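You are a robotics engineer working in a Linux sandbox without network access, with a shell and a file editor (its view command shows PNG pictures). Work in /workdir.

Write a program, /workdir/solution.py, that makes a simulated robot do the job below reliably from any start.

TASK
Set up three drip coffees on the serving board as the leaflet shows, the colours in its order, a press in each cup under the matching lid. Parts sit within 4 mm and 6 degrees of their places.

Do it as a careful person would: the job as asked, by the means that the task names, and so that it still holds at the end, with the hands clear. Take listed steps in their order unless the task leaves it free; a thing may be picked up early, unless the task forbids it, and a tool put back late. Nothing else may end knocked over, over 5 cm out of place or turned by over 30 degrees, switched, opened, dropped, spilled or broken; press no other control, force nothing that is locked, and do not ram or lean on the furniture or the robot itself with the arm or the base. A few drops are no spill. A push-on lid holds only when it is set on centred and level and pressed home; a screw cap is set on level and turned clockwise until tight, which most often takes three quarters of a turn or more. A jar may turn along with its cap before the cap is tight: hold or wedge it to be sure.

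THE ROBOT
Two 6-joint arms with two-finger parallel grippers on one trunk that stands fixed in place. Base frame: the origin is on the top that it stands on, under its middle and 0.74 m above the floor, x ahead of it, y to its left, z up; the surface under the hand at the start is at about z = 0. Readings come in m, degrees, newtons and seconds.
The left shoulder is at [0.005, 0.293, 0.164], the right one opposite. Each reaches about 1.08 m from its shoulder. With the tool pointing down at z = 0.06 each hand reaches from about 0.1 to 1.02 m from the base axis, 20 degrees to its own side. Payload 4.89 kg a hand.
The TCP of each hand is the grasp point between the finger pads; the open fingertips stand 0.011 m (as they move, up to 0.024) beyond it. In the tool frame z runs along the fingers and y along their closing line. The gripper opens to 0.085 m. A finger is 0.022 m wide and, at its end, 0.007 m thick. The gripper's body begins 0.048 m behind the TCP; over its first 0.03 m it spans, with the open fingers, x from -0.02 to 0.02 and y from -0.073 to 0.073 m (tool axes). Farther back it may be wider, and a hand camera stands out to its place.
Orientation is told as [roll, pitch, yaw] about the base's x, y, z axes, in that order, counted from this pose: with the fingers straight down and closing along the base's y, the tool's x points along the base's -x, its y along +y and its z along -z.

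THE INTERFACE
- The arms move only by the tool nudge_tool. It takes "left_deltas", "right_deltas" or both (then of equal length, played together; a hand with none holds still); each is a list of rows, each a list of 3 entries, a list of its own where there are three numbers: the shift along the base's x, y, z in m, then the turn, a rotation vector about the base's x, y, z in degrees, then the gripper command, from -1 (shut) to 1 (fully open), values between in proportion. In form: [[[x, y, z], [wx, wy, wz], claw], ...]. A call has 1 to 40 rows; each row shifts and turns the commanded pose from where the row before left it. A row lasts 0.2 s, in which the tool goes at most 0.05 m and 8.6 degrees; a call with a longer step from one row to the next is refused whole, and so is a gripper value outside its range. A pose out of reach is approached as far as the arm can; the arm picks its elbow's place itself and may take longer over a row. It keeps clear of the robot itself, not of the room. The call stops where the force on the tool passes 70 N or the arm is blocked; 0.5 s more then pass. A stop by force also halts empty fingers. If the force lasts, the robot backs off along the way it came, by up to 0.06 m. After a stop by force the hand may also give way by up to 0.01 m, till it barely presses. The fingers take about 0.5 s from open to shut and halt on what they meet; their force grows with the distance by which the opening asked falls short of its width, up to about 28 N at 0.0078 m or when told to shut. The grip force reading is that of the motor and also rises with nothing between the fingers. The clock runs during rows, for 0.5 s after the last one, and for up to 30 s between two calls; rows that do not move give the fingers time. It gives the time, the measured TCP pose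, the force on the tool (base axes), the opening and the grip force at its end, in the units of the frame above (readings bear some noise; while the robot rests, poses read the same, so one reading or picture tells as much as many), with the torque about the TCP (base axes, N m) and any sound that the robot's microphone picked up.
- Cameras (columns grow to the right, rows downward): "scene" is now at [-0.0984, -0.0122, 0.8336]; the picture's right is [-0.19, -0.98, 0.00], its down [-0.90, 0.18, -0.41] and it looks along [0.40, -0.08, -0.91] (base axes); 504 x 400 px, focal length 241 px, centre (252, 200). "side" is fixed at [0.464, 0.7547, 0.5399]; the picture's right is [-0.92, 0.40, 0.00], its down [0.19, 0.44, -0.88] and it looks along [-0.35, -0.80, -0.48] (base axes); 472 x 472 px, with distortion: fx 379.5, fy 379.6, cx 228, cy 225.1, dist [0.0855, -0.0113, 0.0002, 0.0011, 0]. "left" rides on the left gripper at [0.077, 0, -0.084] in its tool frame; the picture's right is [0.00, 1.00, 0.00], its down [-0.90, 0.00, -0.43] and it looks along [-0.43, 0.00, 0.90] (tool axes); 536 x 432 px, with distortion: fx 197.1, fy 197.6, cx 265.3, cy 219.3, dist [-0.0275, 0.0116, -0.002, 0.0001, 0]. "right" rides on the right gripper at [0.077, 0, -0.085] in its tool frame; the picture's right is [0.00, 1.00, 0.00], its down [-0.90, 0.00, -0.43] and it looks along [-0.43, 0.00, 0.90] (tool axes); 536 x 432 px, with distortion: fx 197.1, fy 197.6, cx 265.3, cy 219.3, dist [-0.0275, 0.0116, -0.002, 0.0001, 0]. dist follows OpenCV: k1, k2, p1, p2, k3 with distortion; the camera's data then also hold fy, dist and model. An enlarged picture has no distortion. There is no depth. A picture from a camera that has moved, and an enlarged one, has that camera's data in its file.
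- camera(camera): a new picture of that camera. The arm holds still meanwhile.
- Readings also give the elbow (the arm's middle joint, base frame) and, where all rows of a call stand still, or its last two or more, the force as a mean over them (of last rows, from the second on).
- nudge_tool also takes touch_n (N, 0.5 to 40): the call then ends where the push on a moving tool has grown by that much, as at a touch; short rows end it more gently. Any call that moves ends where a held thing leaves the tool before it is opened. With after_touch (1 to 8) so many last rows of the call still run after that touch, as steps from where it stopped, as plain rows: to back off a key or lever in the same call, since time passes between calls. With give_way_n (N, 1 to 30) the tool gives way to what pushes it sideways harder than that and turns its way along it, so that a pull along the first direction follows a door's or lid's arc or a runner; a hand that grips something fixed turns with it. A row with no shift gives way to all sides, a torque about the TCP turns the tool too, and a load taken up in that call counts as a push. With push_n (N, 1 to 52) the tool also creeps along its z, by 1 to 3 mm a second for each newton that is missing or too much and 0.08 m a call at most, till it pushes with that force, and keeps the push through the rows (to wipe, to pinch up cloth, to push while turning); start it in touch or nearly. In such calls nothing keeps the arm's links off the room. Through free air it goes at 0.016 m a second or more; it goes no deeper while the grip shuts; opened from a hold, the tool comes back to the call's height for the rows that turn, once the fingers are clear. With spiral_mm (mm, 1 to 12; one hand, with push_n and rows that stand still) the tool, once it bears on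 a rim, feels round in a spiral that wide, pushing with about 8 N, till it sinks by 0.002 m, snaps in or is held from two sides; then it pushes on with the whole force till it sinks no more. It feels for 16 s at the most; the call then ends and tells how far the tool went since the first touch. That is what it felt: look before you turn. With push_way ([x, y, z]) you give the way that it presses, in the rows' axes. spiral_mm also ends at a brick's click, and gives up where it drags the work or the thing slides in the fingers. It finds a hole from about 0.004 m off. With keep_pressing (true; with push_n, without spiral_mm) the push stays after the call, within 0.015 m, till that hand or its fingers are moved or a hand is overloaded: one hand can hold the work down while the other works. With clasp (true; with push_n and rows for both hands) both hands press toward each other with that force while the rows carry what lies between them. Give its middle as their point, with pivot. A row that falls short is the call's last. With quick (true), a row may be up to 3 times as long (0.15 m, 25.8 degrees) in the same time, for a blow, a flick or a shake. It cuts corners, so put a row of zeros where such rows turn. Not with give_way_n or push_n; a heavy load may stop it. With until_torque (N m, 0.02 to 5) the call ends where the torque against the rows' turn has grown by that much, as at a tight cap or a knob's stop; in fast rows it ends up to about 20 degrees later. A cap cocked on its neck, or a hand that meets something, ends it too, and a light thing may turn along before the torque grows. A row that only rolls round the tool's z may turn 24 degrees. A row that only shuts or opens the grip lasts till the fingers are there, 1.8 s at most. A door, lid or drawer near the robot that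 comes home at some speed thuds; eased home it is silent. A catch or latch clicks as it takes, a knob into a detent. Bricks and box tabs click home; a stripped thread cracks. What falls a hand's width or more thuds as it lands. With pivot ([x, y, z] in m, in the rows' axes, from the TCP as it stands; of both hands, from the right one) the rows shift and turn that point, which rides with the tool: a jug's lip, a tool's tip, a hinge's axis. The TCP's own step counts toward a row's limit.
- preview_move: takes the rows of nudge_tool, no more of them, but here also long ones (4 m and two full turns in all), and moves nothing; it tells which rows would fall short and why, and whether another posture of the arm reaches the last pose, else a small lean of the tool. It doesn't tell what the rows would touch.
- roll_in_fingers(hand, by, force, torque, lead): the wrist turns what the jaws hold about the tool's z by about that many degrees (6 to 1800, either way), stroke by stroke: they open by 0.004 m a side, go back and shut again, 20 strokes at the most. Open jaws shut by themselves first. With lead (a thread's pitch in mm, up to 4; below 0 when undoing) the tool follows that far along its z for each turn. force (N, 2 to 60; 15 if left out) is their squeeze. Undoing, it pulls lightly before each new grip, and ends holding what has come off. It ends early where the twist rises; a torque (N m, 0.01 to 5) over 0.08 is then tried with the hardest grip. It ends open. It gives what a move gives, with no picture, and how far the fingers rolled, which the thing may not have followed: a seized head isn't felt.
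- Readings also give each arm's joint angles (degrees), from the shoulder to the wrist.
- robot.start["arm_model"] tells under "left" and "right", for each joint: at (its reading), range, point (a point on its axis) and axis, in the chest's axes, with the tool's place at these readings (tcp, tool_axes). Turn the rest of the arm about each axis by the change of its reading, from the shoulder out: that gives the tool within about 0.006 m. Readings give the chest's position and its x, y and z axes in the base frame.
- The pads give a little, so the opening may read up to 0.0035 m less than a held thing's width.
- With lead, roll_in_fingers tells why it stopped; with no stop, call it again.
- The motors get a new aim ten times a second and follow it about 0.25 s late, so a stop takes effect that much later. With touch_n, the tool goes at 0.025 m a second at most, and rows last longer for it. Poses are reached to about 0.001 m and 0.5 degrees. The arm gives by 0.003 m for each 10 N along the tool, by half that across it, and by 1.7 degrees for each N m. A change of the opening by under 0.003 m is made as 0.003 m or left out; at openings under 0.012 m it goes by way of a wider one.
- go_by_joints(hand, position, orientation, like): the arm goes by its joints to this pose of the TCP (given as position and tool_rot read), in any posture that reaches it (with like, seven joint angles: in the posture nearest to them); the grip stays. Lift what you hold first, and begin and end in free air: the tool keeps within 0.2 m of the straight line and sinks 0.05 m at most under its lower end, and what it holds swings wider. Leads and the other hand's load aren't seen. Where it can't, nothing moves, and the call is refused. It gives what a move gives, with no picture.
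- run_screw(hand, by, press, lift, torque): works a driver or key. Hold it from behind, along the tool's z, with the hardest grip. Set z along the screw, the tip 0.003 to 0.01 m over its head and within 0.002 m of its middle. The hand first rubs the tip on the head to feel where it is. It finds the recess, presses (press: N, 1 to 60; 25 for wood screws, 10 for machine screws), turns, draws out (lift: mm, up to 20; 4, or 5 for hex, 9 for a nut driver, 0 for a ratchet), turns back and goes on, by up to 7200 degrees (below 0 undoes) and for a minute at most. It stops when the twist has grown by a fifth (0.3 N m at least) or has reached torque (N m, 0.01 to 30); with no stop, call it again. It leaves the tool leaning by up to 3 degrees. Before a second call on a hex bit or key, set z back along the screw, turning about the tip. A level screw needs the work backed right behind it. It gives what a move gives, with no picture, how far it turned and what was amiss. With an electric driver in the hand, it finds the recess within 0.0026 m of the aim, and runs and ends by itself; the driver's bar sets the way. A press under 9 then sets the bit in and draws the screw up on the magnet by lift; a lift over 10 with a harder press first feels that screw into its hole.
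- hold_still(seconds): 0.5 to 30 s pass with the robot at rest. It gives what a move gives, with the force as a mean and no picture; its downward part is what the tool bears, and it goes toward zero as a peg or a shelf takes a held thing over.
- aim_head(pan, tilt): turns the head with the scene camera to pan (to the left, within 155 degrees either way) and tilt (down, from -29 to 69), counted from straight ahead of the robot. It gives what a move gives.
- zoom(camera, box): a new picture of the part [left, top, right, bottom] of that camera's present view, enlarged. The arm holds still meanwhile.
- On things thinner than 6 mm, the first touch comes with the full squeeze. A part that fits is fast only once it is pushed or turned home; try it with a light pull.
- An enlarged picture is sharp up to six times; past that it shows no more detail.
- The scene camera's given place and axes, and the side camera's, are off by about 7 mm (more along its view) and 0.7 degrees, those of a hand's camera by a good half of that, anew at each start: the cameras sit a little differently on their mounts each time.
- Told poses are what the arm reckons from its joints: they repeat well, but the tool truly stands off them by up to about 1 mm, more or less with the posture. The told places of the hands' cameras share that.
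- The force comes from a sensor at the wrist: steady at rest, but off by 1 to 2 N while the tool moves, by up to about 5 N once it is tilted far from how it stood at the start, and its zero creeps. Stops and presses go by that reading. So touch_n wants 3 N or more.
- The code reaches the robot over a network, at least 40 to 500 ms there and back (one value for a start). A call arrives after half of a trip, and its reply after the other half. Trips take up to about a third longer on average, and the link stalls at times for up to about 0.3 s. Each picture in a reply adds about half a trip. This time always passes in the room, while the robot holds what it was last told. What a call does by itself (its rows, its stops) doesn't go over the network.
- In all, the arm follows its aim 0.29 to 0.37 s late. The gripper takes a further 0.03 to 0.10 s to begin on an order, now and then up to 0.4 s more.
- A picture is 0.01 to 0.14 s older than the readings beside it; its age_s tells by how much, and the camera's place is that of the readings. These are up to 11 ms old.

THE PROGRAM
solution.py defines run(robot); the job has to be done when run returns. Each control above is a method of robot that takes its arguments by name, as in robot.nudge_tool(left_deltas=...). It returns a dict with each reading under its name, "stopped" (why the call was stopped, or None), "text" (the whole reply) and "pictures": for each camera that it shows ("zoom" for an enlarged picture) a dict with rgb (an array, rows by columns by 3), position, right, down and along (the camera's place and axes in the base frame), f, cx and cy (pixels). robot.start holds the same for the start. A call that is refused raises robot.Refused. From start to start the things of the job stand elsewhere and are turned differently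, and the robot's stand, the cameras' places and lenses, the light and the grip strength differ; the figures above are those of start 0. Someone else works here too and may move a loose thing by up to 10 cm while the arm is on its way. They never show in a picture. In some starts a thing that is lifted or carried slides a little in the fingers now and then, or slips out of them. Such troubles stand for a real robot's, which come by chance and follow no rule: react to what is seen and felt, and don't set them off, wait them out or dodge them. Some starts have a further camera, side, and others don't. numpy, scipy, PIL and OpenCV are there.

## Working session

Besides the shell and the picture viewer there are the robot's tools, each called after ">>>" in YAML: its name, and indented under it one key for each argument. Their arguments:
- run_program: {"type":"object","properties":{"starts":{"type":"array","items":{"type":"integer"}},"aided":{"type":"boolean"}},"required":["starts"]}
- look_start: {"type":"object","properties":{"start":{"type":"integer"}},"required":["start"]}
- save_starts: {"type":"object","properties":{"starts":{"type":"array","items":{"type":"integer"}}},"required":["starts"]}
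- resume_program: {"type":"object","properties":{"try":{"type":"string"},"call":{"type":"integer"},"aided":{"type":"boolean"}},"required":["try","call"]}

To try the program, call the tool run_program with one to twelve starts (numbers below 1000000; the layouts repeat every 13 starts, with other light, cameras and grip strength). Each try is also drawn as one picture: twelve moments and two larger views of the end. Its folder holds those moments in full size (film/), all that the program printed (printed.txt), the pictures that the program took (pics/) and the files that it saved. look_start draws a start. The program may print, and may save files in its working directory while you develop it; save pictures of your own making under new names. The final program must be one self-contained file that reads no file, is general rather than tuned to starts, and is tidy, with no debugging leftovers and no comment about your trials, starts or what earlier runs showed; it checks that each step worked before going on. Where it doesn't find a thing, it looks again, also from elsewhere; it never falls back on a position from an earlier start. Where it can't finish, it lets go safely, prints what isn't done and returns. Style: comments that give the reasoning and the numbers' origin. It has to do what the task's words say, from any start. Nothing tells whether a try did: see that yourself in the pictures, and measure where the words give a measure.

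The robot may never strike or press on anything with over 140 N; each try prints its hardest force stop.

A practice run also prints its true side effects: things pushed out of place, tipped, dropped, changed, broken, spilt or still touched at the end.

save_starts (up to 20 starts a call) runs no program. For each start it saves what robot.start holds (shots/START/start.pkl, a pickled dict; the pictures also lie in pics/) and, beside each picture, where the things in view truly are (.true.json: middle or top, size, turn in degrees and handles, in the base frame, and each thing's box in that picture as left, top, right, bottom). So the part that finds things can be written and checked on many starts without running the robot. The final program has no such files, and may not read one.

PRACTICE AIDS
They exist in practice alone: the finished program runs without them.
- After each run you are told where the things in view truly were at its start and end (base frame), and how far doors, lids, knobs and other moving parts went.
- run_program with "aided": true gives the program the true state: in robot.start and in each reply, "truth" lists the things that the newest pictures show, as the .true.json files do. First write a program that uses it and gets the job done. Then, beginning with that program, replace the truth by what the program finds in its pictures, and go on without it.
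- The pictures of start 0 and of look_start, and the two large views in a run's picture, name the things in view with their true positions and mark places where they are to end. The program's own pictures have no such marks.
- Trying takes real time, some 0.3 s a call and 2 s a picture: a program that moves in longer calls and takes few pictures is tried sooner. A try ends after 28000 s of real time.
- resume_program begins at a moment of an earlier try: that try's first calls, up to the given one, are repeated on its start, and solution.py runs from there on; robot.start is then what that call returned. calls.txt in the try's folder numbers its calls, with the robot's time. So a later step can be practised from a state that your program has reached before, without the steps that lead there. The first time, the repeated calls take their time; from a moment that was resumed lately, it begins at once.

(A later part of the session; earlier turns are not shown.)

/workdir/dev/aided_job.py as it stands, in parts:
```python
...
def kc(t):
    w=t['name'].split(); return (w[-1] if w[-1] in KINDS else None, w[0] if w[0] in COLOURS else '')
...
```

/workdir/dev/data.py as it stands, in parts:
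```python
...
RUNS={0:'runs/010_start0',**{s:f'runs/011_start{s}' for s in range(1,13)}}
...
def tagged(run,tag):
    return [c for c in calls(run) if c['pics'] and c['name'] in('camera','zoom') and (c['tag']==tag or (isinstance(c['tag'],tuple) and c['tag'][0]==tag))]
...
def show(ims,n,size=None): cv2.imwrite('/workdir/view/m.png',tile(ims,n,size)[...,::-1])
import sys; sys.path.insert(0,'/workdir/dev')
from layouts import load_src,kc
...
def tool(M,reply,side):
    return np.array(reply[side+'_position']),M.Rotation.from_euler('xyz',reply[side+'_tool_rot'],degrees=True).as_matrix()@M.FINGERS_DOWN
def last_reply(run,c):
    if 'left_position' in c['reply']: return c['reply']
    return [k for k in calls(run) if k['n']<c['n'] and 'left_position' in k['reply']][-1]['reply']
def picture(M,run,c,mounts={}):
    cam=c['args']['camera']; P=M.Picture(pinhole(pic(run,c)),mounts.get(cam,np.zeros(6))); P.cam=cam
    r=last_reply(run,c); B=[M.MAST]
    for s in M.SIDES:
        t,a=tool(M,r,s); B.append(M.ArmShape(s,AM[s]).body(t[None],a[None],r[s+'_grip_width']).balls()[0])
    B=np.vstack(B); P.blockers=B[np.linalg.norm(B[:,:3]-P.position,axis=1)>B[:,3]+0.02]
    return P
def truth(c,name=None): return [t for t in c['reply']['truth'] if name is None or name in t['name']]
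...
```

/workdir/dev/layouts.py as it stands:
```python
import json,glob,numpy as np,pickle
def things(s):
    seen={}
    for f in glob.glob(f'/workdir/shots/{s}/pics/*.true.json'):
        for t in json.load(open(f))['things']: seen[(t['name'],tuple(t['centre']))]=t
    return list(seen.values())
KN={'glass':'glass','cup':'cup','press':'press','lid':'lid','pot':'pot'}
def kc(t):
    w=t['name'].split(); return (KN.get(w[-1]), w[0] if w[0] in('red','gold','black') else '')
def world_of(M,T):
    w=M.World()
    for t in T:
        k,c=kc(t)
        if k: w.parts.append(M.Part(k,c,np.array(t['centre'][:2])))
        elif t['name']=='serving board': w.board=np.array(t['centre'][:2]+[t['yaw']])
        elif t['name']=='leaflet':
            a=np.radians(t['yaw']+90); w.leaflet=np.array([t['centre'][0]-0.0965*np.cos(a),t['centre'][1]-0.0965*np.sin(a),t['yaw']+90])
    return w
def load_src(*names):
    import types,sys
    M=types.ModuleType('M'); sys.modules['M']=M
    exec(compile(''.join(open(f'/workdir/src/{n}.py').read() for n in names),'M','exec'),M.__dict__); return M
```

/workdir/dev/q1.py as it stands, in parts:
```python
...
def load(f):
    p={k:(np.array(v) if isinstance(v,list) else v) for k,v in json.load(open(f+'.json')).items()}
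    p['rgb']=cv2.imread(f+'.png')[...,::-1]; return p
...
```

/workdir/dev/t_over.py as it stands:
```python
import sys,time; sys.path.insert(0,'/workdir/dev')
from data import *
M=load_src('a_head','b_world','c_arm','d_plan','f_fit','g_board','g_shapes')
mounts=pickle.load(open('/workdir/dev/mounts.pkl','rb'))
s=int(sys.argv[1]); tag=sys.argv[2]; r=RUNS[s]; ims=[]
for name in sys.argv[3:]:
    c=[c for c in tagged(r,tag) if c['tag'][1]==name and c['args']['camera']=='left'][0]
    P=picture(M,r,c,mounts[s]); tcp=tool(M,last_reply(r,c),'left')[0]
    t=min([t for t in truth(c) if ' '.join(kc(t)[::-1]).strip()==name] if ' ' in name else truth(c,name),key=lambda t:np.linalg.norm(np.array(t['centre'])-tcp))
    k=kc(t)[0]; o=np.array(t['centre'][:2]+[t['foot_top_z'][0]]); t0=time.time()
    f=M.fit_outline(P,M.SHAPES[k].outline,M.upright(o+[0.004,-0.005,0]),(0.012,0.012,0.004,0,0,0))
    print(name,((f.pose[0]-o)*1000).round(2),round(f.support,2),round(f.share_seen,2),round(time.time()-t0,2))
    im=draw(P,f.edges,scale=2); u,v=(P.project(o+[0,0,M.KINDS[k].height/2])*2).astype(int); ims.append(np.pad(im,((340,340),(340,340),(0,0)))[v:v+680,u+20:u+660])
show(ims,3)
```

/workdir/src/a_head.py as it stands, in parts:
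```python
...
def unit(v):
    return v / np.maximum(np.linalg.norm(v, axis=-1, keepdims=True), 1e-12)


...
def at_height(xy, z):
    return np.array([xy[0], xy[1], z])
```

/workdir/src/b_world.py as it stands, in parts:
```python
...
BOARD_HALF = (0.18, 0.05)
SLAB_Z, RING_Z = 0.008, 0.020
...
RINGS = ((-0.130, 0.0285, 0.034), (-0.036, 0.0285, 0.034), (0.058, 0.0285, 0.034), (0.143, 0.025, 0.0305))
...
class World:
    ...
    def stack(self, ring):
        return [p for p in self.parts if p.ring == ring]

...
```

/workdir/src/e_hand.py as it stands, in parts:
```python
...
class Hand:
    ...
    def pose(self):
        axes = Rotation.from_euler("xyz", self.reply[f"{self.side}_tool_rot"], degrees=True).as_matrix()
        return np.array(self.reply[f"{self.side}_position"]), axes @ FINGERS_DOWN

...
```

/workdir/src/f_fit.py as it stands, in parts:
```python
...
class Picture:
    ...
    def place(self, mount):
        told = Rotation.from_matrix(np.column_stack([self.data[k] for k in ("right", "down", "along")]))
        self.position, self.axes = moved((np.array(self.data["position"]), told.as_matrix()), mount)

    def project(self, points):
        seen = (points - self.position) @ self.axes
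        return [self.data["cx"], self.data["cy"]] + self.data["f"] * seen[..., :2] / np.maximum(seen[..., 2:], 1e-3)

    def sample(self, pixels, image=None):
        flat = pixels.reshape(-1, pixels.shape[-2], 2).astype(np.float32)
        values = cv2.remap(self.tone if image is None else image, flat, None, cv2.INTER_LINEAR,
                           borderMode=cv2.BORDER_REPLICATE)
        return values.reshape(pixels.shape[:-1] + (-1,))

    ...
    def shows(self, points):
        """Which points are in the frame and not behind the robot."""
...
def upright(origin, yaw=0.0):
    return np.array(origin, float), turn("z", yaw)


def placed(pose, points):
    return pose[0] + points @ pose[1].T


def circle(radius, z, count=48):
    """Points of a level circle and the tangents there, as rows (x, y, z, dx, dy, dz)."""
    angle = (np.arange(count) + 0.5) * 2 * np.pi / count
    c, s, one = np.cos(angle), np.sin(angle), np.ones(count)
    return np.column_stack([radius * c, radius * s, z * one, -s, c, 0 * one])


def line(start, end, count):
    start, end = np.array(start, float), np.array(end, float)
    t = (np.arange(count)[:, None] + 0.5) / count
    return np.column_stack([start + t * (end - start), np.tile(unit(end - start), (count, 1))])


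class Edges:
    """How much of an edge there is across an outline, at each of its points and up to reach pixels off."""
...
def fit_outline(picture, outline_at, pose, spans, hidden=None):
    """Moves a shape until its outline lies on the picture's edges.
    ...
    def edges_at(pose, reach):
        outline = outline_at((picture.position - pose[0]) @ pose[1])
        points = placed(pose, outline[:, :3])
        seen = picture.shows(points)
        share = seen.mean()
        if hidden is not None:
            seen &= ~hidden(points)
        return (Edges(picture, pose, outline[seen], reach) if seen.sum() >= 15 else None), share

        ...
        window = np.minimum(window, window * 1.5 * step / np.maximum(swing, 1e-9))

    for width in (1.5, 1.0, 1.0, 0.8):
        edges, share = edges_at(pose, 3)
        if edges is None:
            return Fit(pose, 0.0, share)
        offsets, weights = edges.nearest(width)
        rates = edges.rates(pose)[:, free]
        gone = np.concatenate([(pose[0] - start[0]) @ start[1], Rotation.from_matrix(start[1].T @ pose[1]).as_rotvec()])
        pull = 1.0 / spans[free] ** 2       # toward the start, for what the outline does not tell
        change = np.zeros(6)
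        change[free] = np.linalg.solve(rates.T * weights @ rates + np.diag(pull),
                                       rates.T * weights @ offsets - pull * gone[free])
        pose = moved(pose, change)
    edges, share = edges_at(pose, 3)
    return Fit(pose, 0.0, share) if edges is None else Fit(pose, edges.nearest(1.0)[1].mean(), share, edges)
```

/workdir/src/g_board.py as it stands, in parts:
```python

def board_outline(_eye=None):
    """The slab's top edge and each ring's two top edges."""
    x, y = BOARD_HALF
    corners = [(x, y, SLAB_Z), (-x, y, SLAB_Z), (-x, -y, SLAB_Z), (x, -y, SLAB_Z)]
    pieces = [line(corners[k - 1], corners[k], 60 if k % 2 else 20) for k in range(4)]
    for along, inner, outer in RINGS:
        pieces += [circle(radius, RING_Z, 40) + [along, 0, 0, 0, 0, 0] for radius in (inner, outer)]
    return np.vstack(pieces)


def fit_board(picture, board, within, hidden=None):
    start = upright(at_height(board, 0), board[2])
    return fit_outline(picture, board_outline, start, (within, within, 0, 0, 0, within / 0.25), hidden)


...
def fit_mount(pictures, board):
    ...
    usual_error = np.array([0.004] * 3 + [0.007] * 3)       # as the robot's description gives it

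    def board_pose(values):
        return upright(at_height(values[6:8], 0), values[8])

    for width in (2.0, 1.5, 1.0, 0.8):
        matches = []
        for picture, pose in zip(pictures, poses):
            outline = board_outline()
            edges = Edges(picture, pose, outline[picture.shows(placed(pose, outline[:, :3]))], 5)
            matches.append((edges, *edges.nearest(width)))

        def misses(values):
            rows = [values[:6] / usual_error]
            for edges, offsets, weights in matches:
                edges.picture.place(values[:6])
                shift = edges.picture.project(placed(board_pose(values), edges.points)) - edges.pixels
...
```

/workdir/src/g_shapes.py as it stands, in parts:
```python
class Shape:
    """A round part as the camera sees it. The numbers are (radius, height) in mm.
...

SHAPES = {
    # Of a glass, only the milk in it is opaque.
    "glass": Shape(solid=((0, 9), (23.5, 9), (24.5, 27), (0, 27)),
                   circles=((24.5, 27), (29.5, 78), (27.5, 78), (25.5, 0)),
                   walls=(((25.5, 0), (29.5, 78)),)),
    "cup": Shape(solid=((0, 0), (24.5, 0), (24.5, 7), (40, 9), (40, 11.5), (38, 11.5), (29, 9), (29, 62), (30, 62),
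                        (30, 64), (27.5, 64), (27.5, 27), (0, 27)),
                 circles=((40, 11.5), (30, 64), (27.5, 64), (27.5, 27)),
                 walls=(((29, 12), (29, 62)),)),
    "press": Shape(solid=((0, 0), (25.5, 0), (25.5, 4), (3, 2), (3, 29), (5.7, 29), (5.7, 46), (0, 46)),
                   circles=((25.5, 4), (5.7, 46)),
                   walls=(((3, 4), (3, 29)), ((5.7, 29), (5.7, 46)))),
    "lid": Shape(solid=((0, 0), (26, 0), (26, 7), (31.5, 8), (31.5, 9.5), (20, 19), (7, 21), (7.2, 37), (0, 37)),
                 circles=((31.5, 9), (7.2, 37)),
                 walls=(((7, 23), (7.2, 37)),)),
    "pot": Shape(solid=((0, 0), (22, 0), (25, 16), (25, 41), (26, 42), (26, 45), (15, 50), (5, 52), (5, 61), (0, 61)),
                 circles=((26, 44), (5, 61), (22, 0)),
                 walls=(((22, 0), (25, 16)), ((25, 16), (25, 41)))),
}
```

View /workdir/view/m.png

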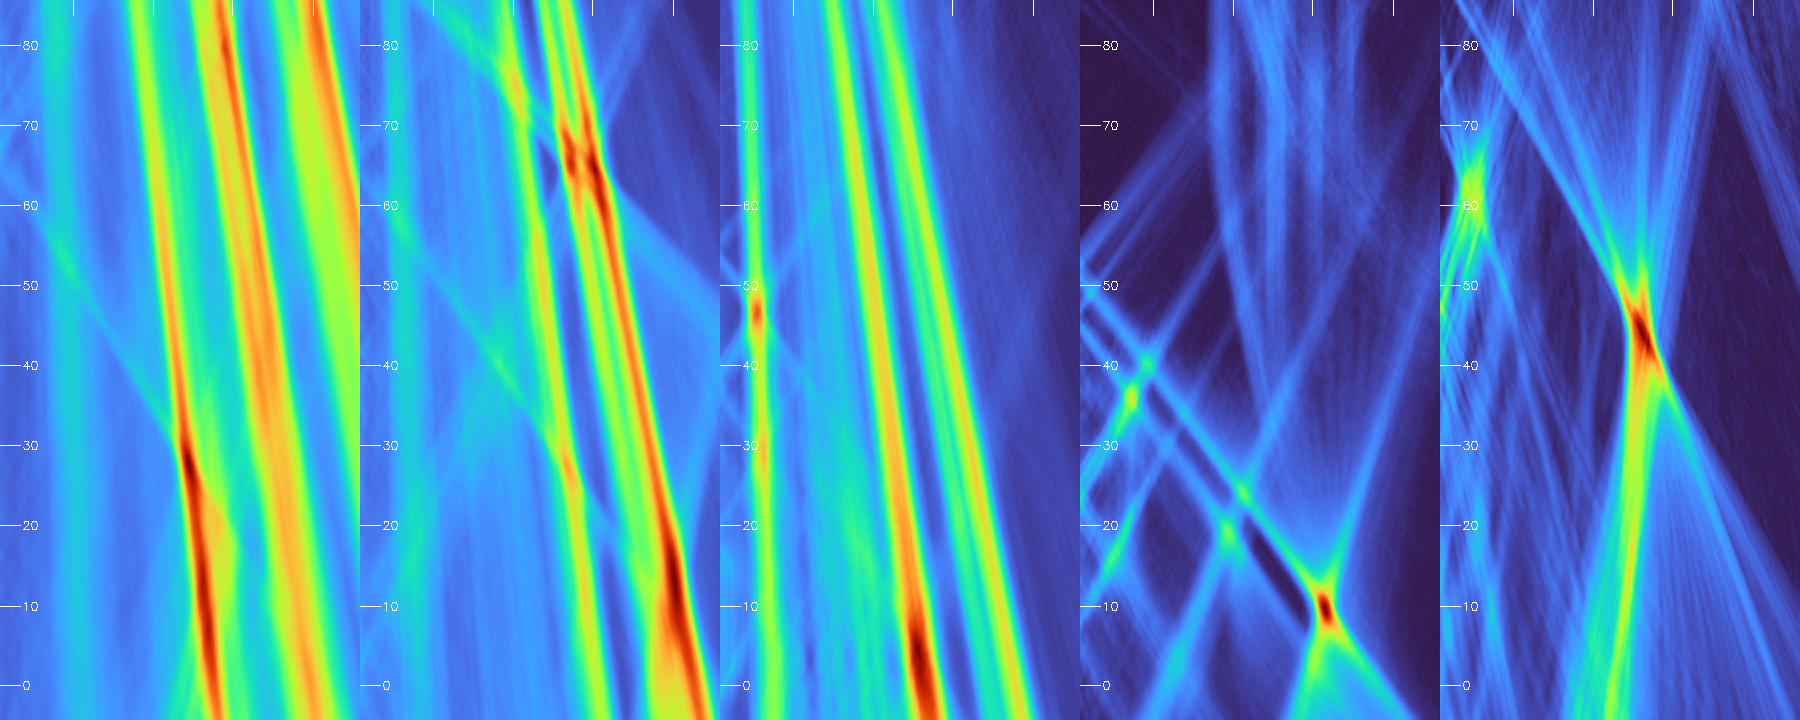

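```bash
cd /workdir && cat >> dev/data.py <<'EOF'
def nm(t):
    k,c=kc(t); return f'{c} {k}'.strip()
def foot(t): return np.array(t['centre'][:2]+[t['foot_top_z'][0]])
def nearest(c,name,at): return min([t for t in truth(c) if nm(t)==name],key=lambda t:np.linalg.norm(np.array(t['centre'])-at),default=None)
EOF
sed -i "s/^    t=min(\[t for t in truth.*/    t=nearest(c,name,tcp)/" dev/t_over.py && python3 dev/t_over.py 5 near glass "red cup" press "gold lid" pot "gold cup"
```

```text
glass [-0.21  0.53 -0.18] 0.43 1.0 0.04
red cup [ 1.4   0.49 -0.39] 0.66 1.0 0.03
press [-0.48 -0.16  1.37] 0.63 1.0 0.01
gold lid [ 0.02 -0.31  0.37] 0.79 1.0 0.01
pot [ 0.6   0.25 -0.69] 0.75 1.0 0.01
gold cup [ 0.85  0.34 -0.25] 0.64 1.0 0.03
```

View /workdir/view/m.png

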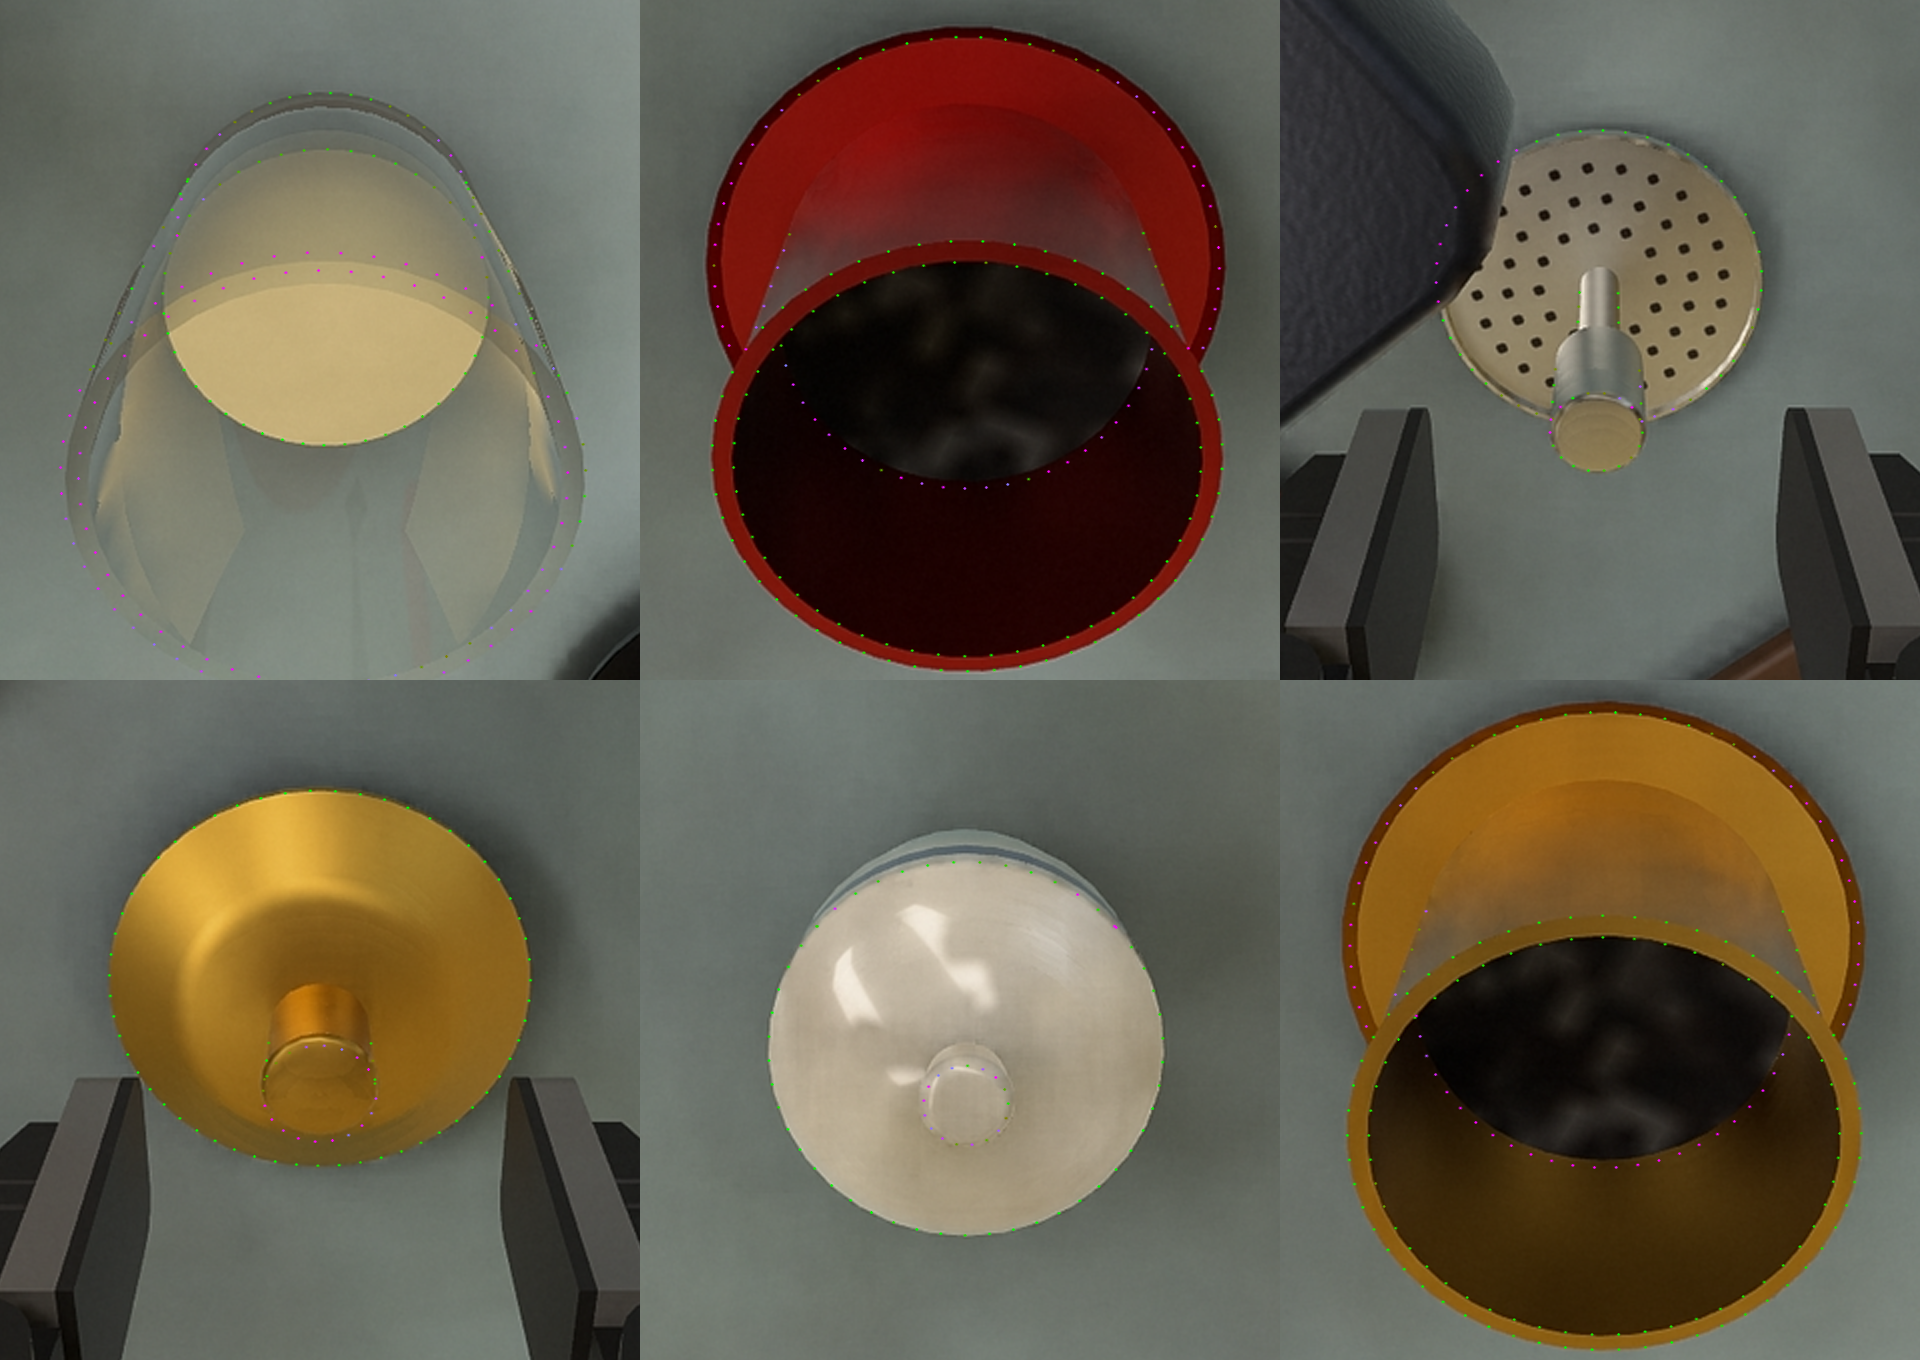

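```bash
cd /workdir && cat > dev/t_prof2.py <<'EOF'
import sys,time; sys.path.insert(0,'/workdir/dev')
from data import *
M=load_src('a_head','b_world','c_arm','d_plan','f_fit','g_board','g_shapes')
mounts=pickle.load(open('/workdir/dev/mounts.pkl','rb'))
ANCH={'glass':[(24.5,27)],'cup':[(30,64),(27.5,64)],'press':[(25.5,4)],'lid':[(31.5,9)],'pot':[(26,44)]}
R=np.arange(0.003,0.043,0.0001); Z=np.arange(-0.003,0.083,0.00025)
acc={k:np.zeros((len(Z),len(R))) for k in M.KINDS}; dz={k:[] for k in M.KINDS}
A=np.radians(np.arange(0,360,10)); D=np.stack([np.cos(A),np.sin(A),0*A],-1)
for s,r in RUNS.items():
    if s not in mounts or s==2: continue
    for c in tagged(r,'near')+tagged(r,'after'):
        k=c['tag'][1].split()[-1]; cam=c['args']['camera']
        if (k in('glass','cup') and cam!='left') or len(dz[k])>24 or (k=='press' and c['tag'][0]=='after'): continue
        t=nearest(c,c['tag'][1],tool(M,last_reply(r,c),cam)[0]); P=picture(M,r,c,mounts[s])
        if t is None or P.project(foot(t))[0]<0: continue
        S=M.SHAPES[k]; keep=S.circles,S.walls; S.circles=np.array(ANCH[k])/1000; S.walls=[]
        f=M.fit_outline(P,S.outline,M.upright(foot(t)),(0.012,0.012,0.004 if cam=='left' else 0.012,0,0,0)); S.circles,S.walls=keep
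        if f.support<0.6: continue
        dz[k].append(np.r_[(f.pose[0]-foot(t))*1000,(f.pose[0]-foot(t))@M.unit(P.axes[:,2]*[1,1,0])*1000] if cam=='left' else [np.nan]*4)
        X=f.pose[0]+R[None,:,None,None]*D[None,None]+Z[:,None,None,None]*M.UP
        p=P.project(X); T=M.unit(np.roll(p,1,2)-np.roll(p,-1,2)); N=T[...,::-1]*[1,-1]
        def sm(q): return np.concatenate([P.sample(q[i:i+40]) for i in range(0,len(q),40)])
        g=np.linalg.norm(sm(p+N*.7)-sm(p-N*.7),axis=-1)-np.linalg.norm(sm(p+T*.7)-sm(p-T*.7),axis=-1); g=np.maximum(g,0)
        acc[k]+=(g/(g+0.02)).mean(-1)
ims=[]
for k,a in acc.items():
    a=a/len(dz[k]); im=cv2.applyColorMap(cv2.resize(np.uint8(255*a/a.max())[::-1],None,fx=1,fy=2.5,interpolation=cv2.INTER_CUBIC),cv2.COLORMAP_TURBO)[...,::-1].copy()
    for z in range(0,90,10): y=int((Z[-1]-z/1000)/0.0001); cv2.line(im,(0,y),(20,y),(255,255,255)); cv2.putText(im,str(z),(22,y+4),0,0.4,(255,255,255))
    for q in range(10,50,10): x=int((q/1000-R[0])/0.0001); cv2.line(im,(x,0),(x,15),(255,255,255))
    ims.append(im); b=M.ndimage.gaussian_filter(a,1); pk=np.argwhere((b==M.ndimage.maximum_filter(b,(11,11)))&(b>0.33*b.max()))
    print(k,len(dz[k]),'anchor-truth xyz,away',np.nanmean(dz[k],0).round(2),np.nanstd(dz[k],0).round(2),'\n   ',[(round(R[j]*1000,1).item(),round(Z[i]*1000,1).item(),round(b[i,j],2).item()) for i,j in sorted(pk,key=lambda q:-b[tuple(q)])[:12]])
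show(ims,5)
EOF
python3 dev/t_prof2.py
```

```text
glass 25 anchor-truth xyz,away [ 0.39 -0.03  0.07  0.36] [0.46 0.83 0.59 0.47] 
    [(24.5, 27.0, 0.76), (26.4, 78.8, 0.51), (27.4, 21.0, 0.49), (29.0, 79.0, 0.47), (26.6, 3.3, 0.36), (28.6, 40.5, 0.27), (27.7, 27.8, 0.26)]
cup 25 anchor-truth xyz,away [ 0.87 -0.12 -0.26  0.83] [0.4  0.85 0.28 0.59] 
    [(29.9, 64.0, 0.83), (27.6, 64.0, 0.81), (39.3, 8.0, 0.62), (41.1, 10.3, 0.61), (28.2, 66.3, 0.6), (40.1, 5.0, 0.58), (30.6, 60.3, 0.48), (27.6, 25.0, 0.46), (29.3, 22.0, 0.4), (23.0, 72.0, 0.34), (29.4, 9.5, 0.31), (20.0, 37.3, 0.31)]
press 25 anchor-truth xyz,away [ 0.23 -0.04  0.39  0.05] [0.58 0.69 0.83 0.71] 
    [(25.5, 4.0, 0.72), (5.5, 46.5, 0.59), (26.1, 0.3, 0.57), (6.0, 28.5, 0.44), (3.0, 2.8, 0.34), (15.6, 3.0, 0.32), (13.6, 3.0, 0.3), (23.6, 17.8, 0.3), (20.6, 2.8, 0.28), (8.7, 3.0, 0.27), (10.7, 3.0, 0.27), (19.5, 15.3, 0.27)]
lid 25 anchor-truth xyz,away [ 0.31 -0.35  0.53  0.37] [0.43 0.72 0.42 0.53] 
    [(31.5, 9.0, 0.8), (7.2, 35.0, 0.56), (7.1, 20.0, 0.38), (19.4, 19.0, 0.36), (20.9, 16.3, 0.35), (30.3, 2.5, 0.34), (32.5, -1.0, 0.32), (5.0, 15.0, 0.31), (21.5, 23.8, 0.28)]
pot 21 anchor-truth xyz,away [ 0.81  0.15 -0.05  0.57] [0.64 0.58 0.43 0.38] 
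    [(26.0, 44.0, 0.83), (5.0, 60.3, 0.49)]
```

View /workdir/view/m.png

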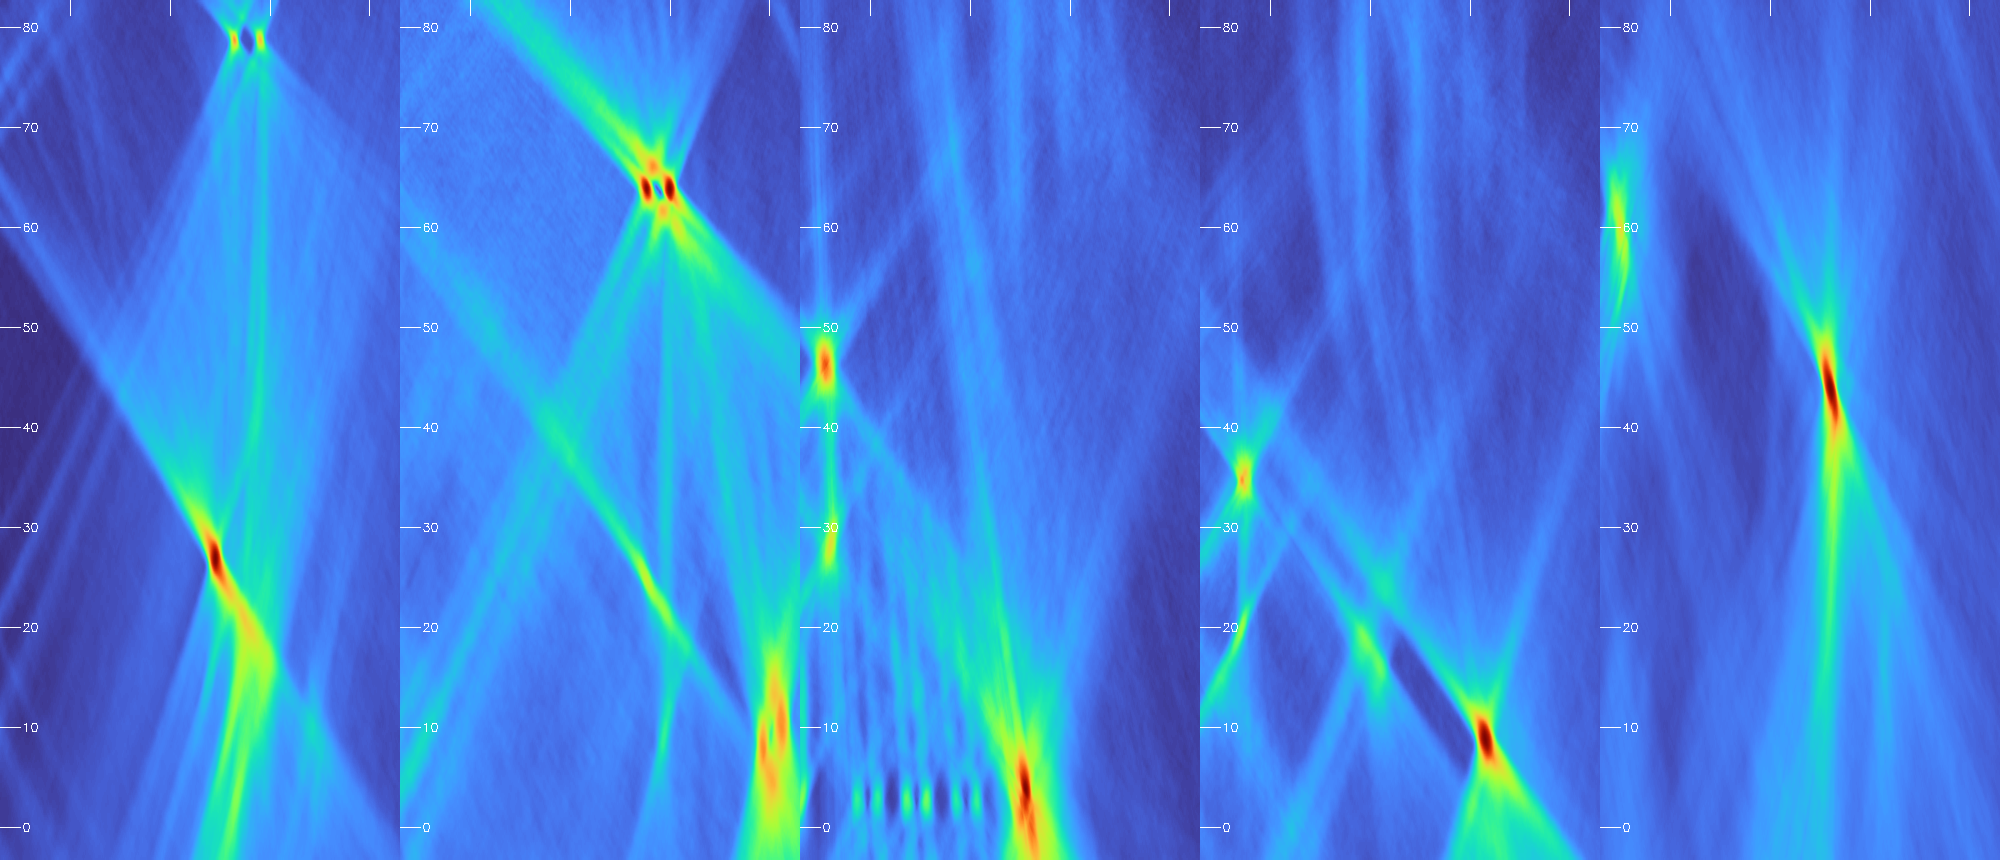

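```bash
cd /workdir && python3 - <<'EOF'
s=open('src/g_shapes.py').read()
i=s.index('SHAPES = {')
s=s[:i]+'''SHAPES = {
    # Of a glass, only the milk in it is opaque.
    "glass": Shape(solid=((0, 9), (23.5, 9), (24.6, 26.2), (0, 26.2)),
                   circles=((24.6, 26.2), (29.1, 78), (26.5, 78)),
                   walls=(((26.5, 3), (29.1, 78)),)),
    "cup": Shape(solid=((0, 0), (24.5, 0), (24.5, 7), (40, 7), (41.1, 10.3), (39.3, 8), (29, 8), (29, 62), (30, 62),
                        (30, 64), (27.6, 64), (27.6, 25), (0, 25)),
                 circles=((41.1, 10.3), (29.9, 64), (27.6, 64)),
                 walls=(((29.3, 12), (29.3, 60)),)),
    "press": Shape(solid=((0, 0), (25.5, 0), (25.5, 4), (3, 3), (3, 28), (6, 28), (6, 46), (0, 46)),
                   circles=((25.5, 4), (5.5, 46)),
                   walls=(((3, 4), (3, 28)), ((6, 28), (6, 45)))),
    "lid": Shape(solid=((0, 0), (26, 0), (26, 7), (31.5, 8), (31.5, 9.5), (20, 19), (7, 21), (7.2, 36), (0, 36)),
                 circles=((31.5, 9.3), (7.2, 35.5)),
                 walls=(((7.1, 22), (7.2, 35)),)),
    "pot": Shape(solid=((0, 0), (22, 0), (25, 16), (25, 41), (26, 42), (26, 45), (15, 50), (5, 52), (5, 61), (0, 61)),
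                 circles=((26, 44), (5, 60.3), (22, 0)),
                 walls=(((22, 0), (25, 16)), ((25, 16), (25, 41)))),
}
'''
open('src/g_shapes.py','w').write(s)
EOF
cat > dev/t_board.py <<'EOF'
import sys,time; sys.path.insert(0,'/workdir/dev')
from data import *
M=load_src('a_head','b_world','c_arm','d_plan','f_fit','g_board','g_shapes')
np.set_printoptions(precision=2,suppress=True,linewidth=200)
from layouts import things
print({t['name']:t['size'] for t in things(0)})
mounts=pickle.load(open('/workdir/dev/mounts.pkl','rb'))
# geometry parameters: half x, half y, slab z, ring z, 4 along, 4 across, r_in, r_out, r_in small, r_out small
def outline(g):
    M.BOARD_HALF=g[0:2]; M.SLAB_Z=g[2]; M.RING_Z=g[3]; M.RINGS=[(g[4+i],*(g[8:10] if i<3 else g[10:12])) for i in range(4)]
    return M.board_outline()
g0=np.array([.18,.05,.008,.02,-.13,-.036,.058,.143,.0285,.034,.025,.0305]); g=g0.copy()
data=[]
for s,r in RUNS.items():
    if s not in mounts or s==2: continue
    C=[c for c in tagged(r,'calib')+tagged(r,'target')[:1]+tagged(r,'look')[:1] if c['args']['camera']=='left']
    data.append(dict(P=[picture(M,r,c,mounts[s]) for c in C],x=np.r_[mounts[s]['left'],mounts[s]['board']]))
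for it in range(3):
    H=np.zeros((12,12)); b=np.zeros(12); rms=[]
    for d in data:
        o=outline(g); E=[]
        for P in d['P']:
            P.place(d['x'][:6]); pose=M.upright(M.at_height(d['x'][6:8],0),d['x'][8]); m=P.shows(M.placed(pose,o[:,:3]))
            e=M.Edges(P,pose,o[m],4); E.append((e,m,*e.nearest(1.3)))
        def res(v):
            o=outline(v[:12]); x=v[12:]; R=[x[:6]/np.array([.004]*3+[.007]*3)]
            for e,m,off,w in E:
                e.picture.place(x[:6]); R.append((((e.picture.project(M.placed(M.upright(M.at_height(x[6:8],0),x[8]),o[m,:3]))-e.pixels)*e.normals).sum(1)-off)*np.sqrt(w))
            return np.concatenate(R)
        v=np.r_[g,d['x']]; r0=res(v); J=np.array([(res(v+1e-6*e)-r0)/1e-6 for e in np.eye(21)]).T; rms.append(r0.std())
        A=J.T@J; c=-J.T@r0; K=np.linalg.solve(A[12:,12:],np.c_[A[12:,:12],c[12:]]); d['K']=K
        H+=A[:12,:12]-A[:12,12:]@K[:,:12]; b+=c[:12]-A[:12,12:]@K[:,12]
    pr=np.full(12,1/0.001**2); pr[3]=1e14; dg=np.linalg.solve(H+np.diag(pr),b-pr*(g-g0)); g=g+dg
    for d in data: d['x']=d['x']+d['K'][:,12]-d['K'][:,:12]@dg
    print(g*1000,np.mean(rms).round(3))
for s,d in zip([s for s in RUNS if s in mounts and s!=2],data): print(s,(d['x'][:3]-mounts[s]['left'][:3])*1000,np.degrees(d['x'][3:6]-mounts[s]['left'][3:]))
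EOF
python3 dev/t_board.py
```

```text
{'serving board': [0.36, 0.1, 0.02], 'coffee glass': [0.059, 0.059, 0.078], 'gold phin cup': [0.08, 0.08, 0.064], 'phin press': [0.051, 0.051, 0.046], 'gold phin lid': [0.063, 0.063, 0.037], 'black phin cup': [0.08, 0.08, 0.064], 'black phin lid': [0.063, 0.063, 0.037], 'red phin cup': [0.08, 0.08, 0.064], 'red phin lid': [0.063, 0.063, 0.037], 'sugar pot': [0.052, 0.052, 0.061], 'leaflet': [0.42, 0.193, 0.265], 'burner ear': [0.039, 0.011, 0.085]}
[ 180.22   50.19    6.8    20.   -130.13  -35.98   57.96  142.18   28.98   34.36   25.35   30.96] 0.472
[ 180.32   50.23    6.35   20.   -130.22  -36.05   57.91  141.88   29.23   34.47   25.52   30.93] 0.368
[ 180.38   50.22    6.23   20.   -130.29  -36.11   57.9   141.85   29.36   34.51   25.57   30.92] 0.339
0 [-0.3  -0.04  0.  ] [ 0.    0.21 -0.4 ]
1 [0.9  0.3  0.07] [ 0.05 -0.29  0.24]
3 [0.01 0.13 0.59] [ 0.05 -0.05  0.2 ]
4 [ 0.4   0.09 -0.01] [ 0.02 -0.06 -0.11]
5 [-0.96 -0.19  0.23] [-0.02  0.18  0.08]
7 [ 0.34 -0.18 -0.46] [-0.04 -0.2   0.34]
8 [-0.55 -0.08  0.1 ] [0.01 0.06 0.23]
9 [-0.02  0.22  0.05] [ 0.06  0.03 -0.04]
10 [-0.26  0.03 -0.14] [0.02 0.08 0.  ]
11 [0.18 0.29 0.13] [ 0.07  0.02 -0.12]
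12 [0.45 0.22 0.37] [ 0.06 -0.18  0.37]
```

```bash
cd /workdir && python3 - <<'EOF'
s=open('src/g_board.py').read()
i=s.index('def board_outline'); j=s.index('def fit_board')
s=s[:i]+'''def board_outline(eye):
    """The slab's edge against the table, and each ring's two top edges."""
    pieces = []
    for axis, sign in itertools.product((0, 1), (-1, 1)):
        start, end = np.array(BOARD_HALF + (SLAB_Z,)), np.array(BOARD_HALF + (SLAB_Z,))
        start[axis] = end[axis] = sign * BOARD_HALF[axis]
        start[1 - axis] *= -1
        if sign * eye[axis] > BOARD_HALF[axis]:      # this side's face shows, so its foot meets the table
            start[2] = end[2] = 0.0
        pieces.append(line(start, end, (20, 60)[axis]))
    for along, inner, outer in RINGS:
        pieces += [circle(radius, RING_Z, 40) + [along, 0, 0, 0, 0, 0] for radius in (inner, outer)]
    return np.vstack(pieces)


'''+s[j:]
s=s.replace("outline = board_outline()","outline = board_outline(seen_from(pose, picture.position))")
open('src/g_board.py','w').write(s)
s=open('src/f_fit.py').read()
s=s.replace('''def circle(''','''def seen_from(pose, points):
    """Points of the base frame in the pose's own frame."""
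    return (points - pose[0]) @ pose[1]


def circle(''').replace("outline_at((picture.position - pose[0]) @ pose[1])","outline_at(seen_from(pose, picture.position))").replace("[(pose[0] - start[0]) @ start[1], Rot","[seen_from(start, pose[0]), Rot")
open('src/f_fit.py','w').write(s)
s=open('dev/t_board.py').read()
s=s.replace("def outline(g):","def outline(g,eye):").replace("M.BOARD_HALF=g[0:2]","M.BOARD_HALF=tuple(g[0:2])").replace("board_outline()","board_outline(eye)")
s=s.replace("o=outline(g); E=[]","E=[]").replace("; m=P.shows(","; P.eye=M.seen_from(pose,P.position); o=outline(g,P.eye); m=P.shows(").replace("o=outline(v[:12]); x=","x=").replace("e.picture.place(x[:6]); R","e.picture.place(x[:6]); o=outline(v[:12],e.picture.eye); R")
s=s.replace("range(3):\n    H","range(5):\n    H").replace(".143,.0285,.034,.025,.0305",".142,.0294,.0345,.0255,.031").replace("print({t","#")
open('dev/t_board.py','w').write(s)
EOF
python3 dev/t_board.py | head -5
```

```text
[ 180.22   50.17    6.81   20.   -130.2   -36.06   57.99  141.96   29.37   34.51   25.56   30.93] 0.387
[ 180.29   50.16    6.53   20.   -130.27  -36.1    57.96  141.93   29.38   34.51   25.57   30.93] 0.336
[ 180.31   50.15    6.43   20.   -130.28  -36.12   57.94  141.91   29.39   34.52   25.58   30.94] 0.315
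[ 180.31   50.15    6.41   20.   -130.28  -36.11   57.93  141.9    29.39   34.52   25.58   30.94] 0.302
[ 180.32   50.14    6.41   20.   -130.28  -36.11   57.93  141.9    29.4    34.52   25.58   30.94] 0.298
```

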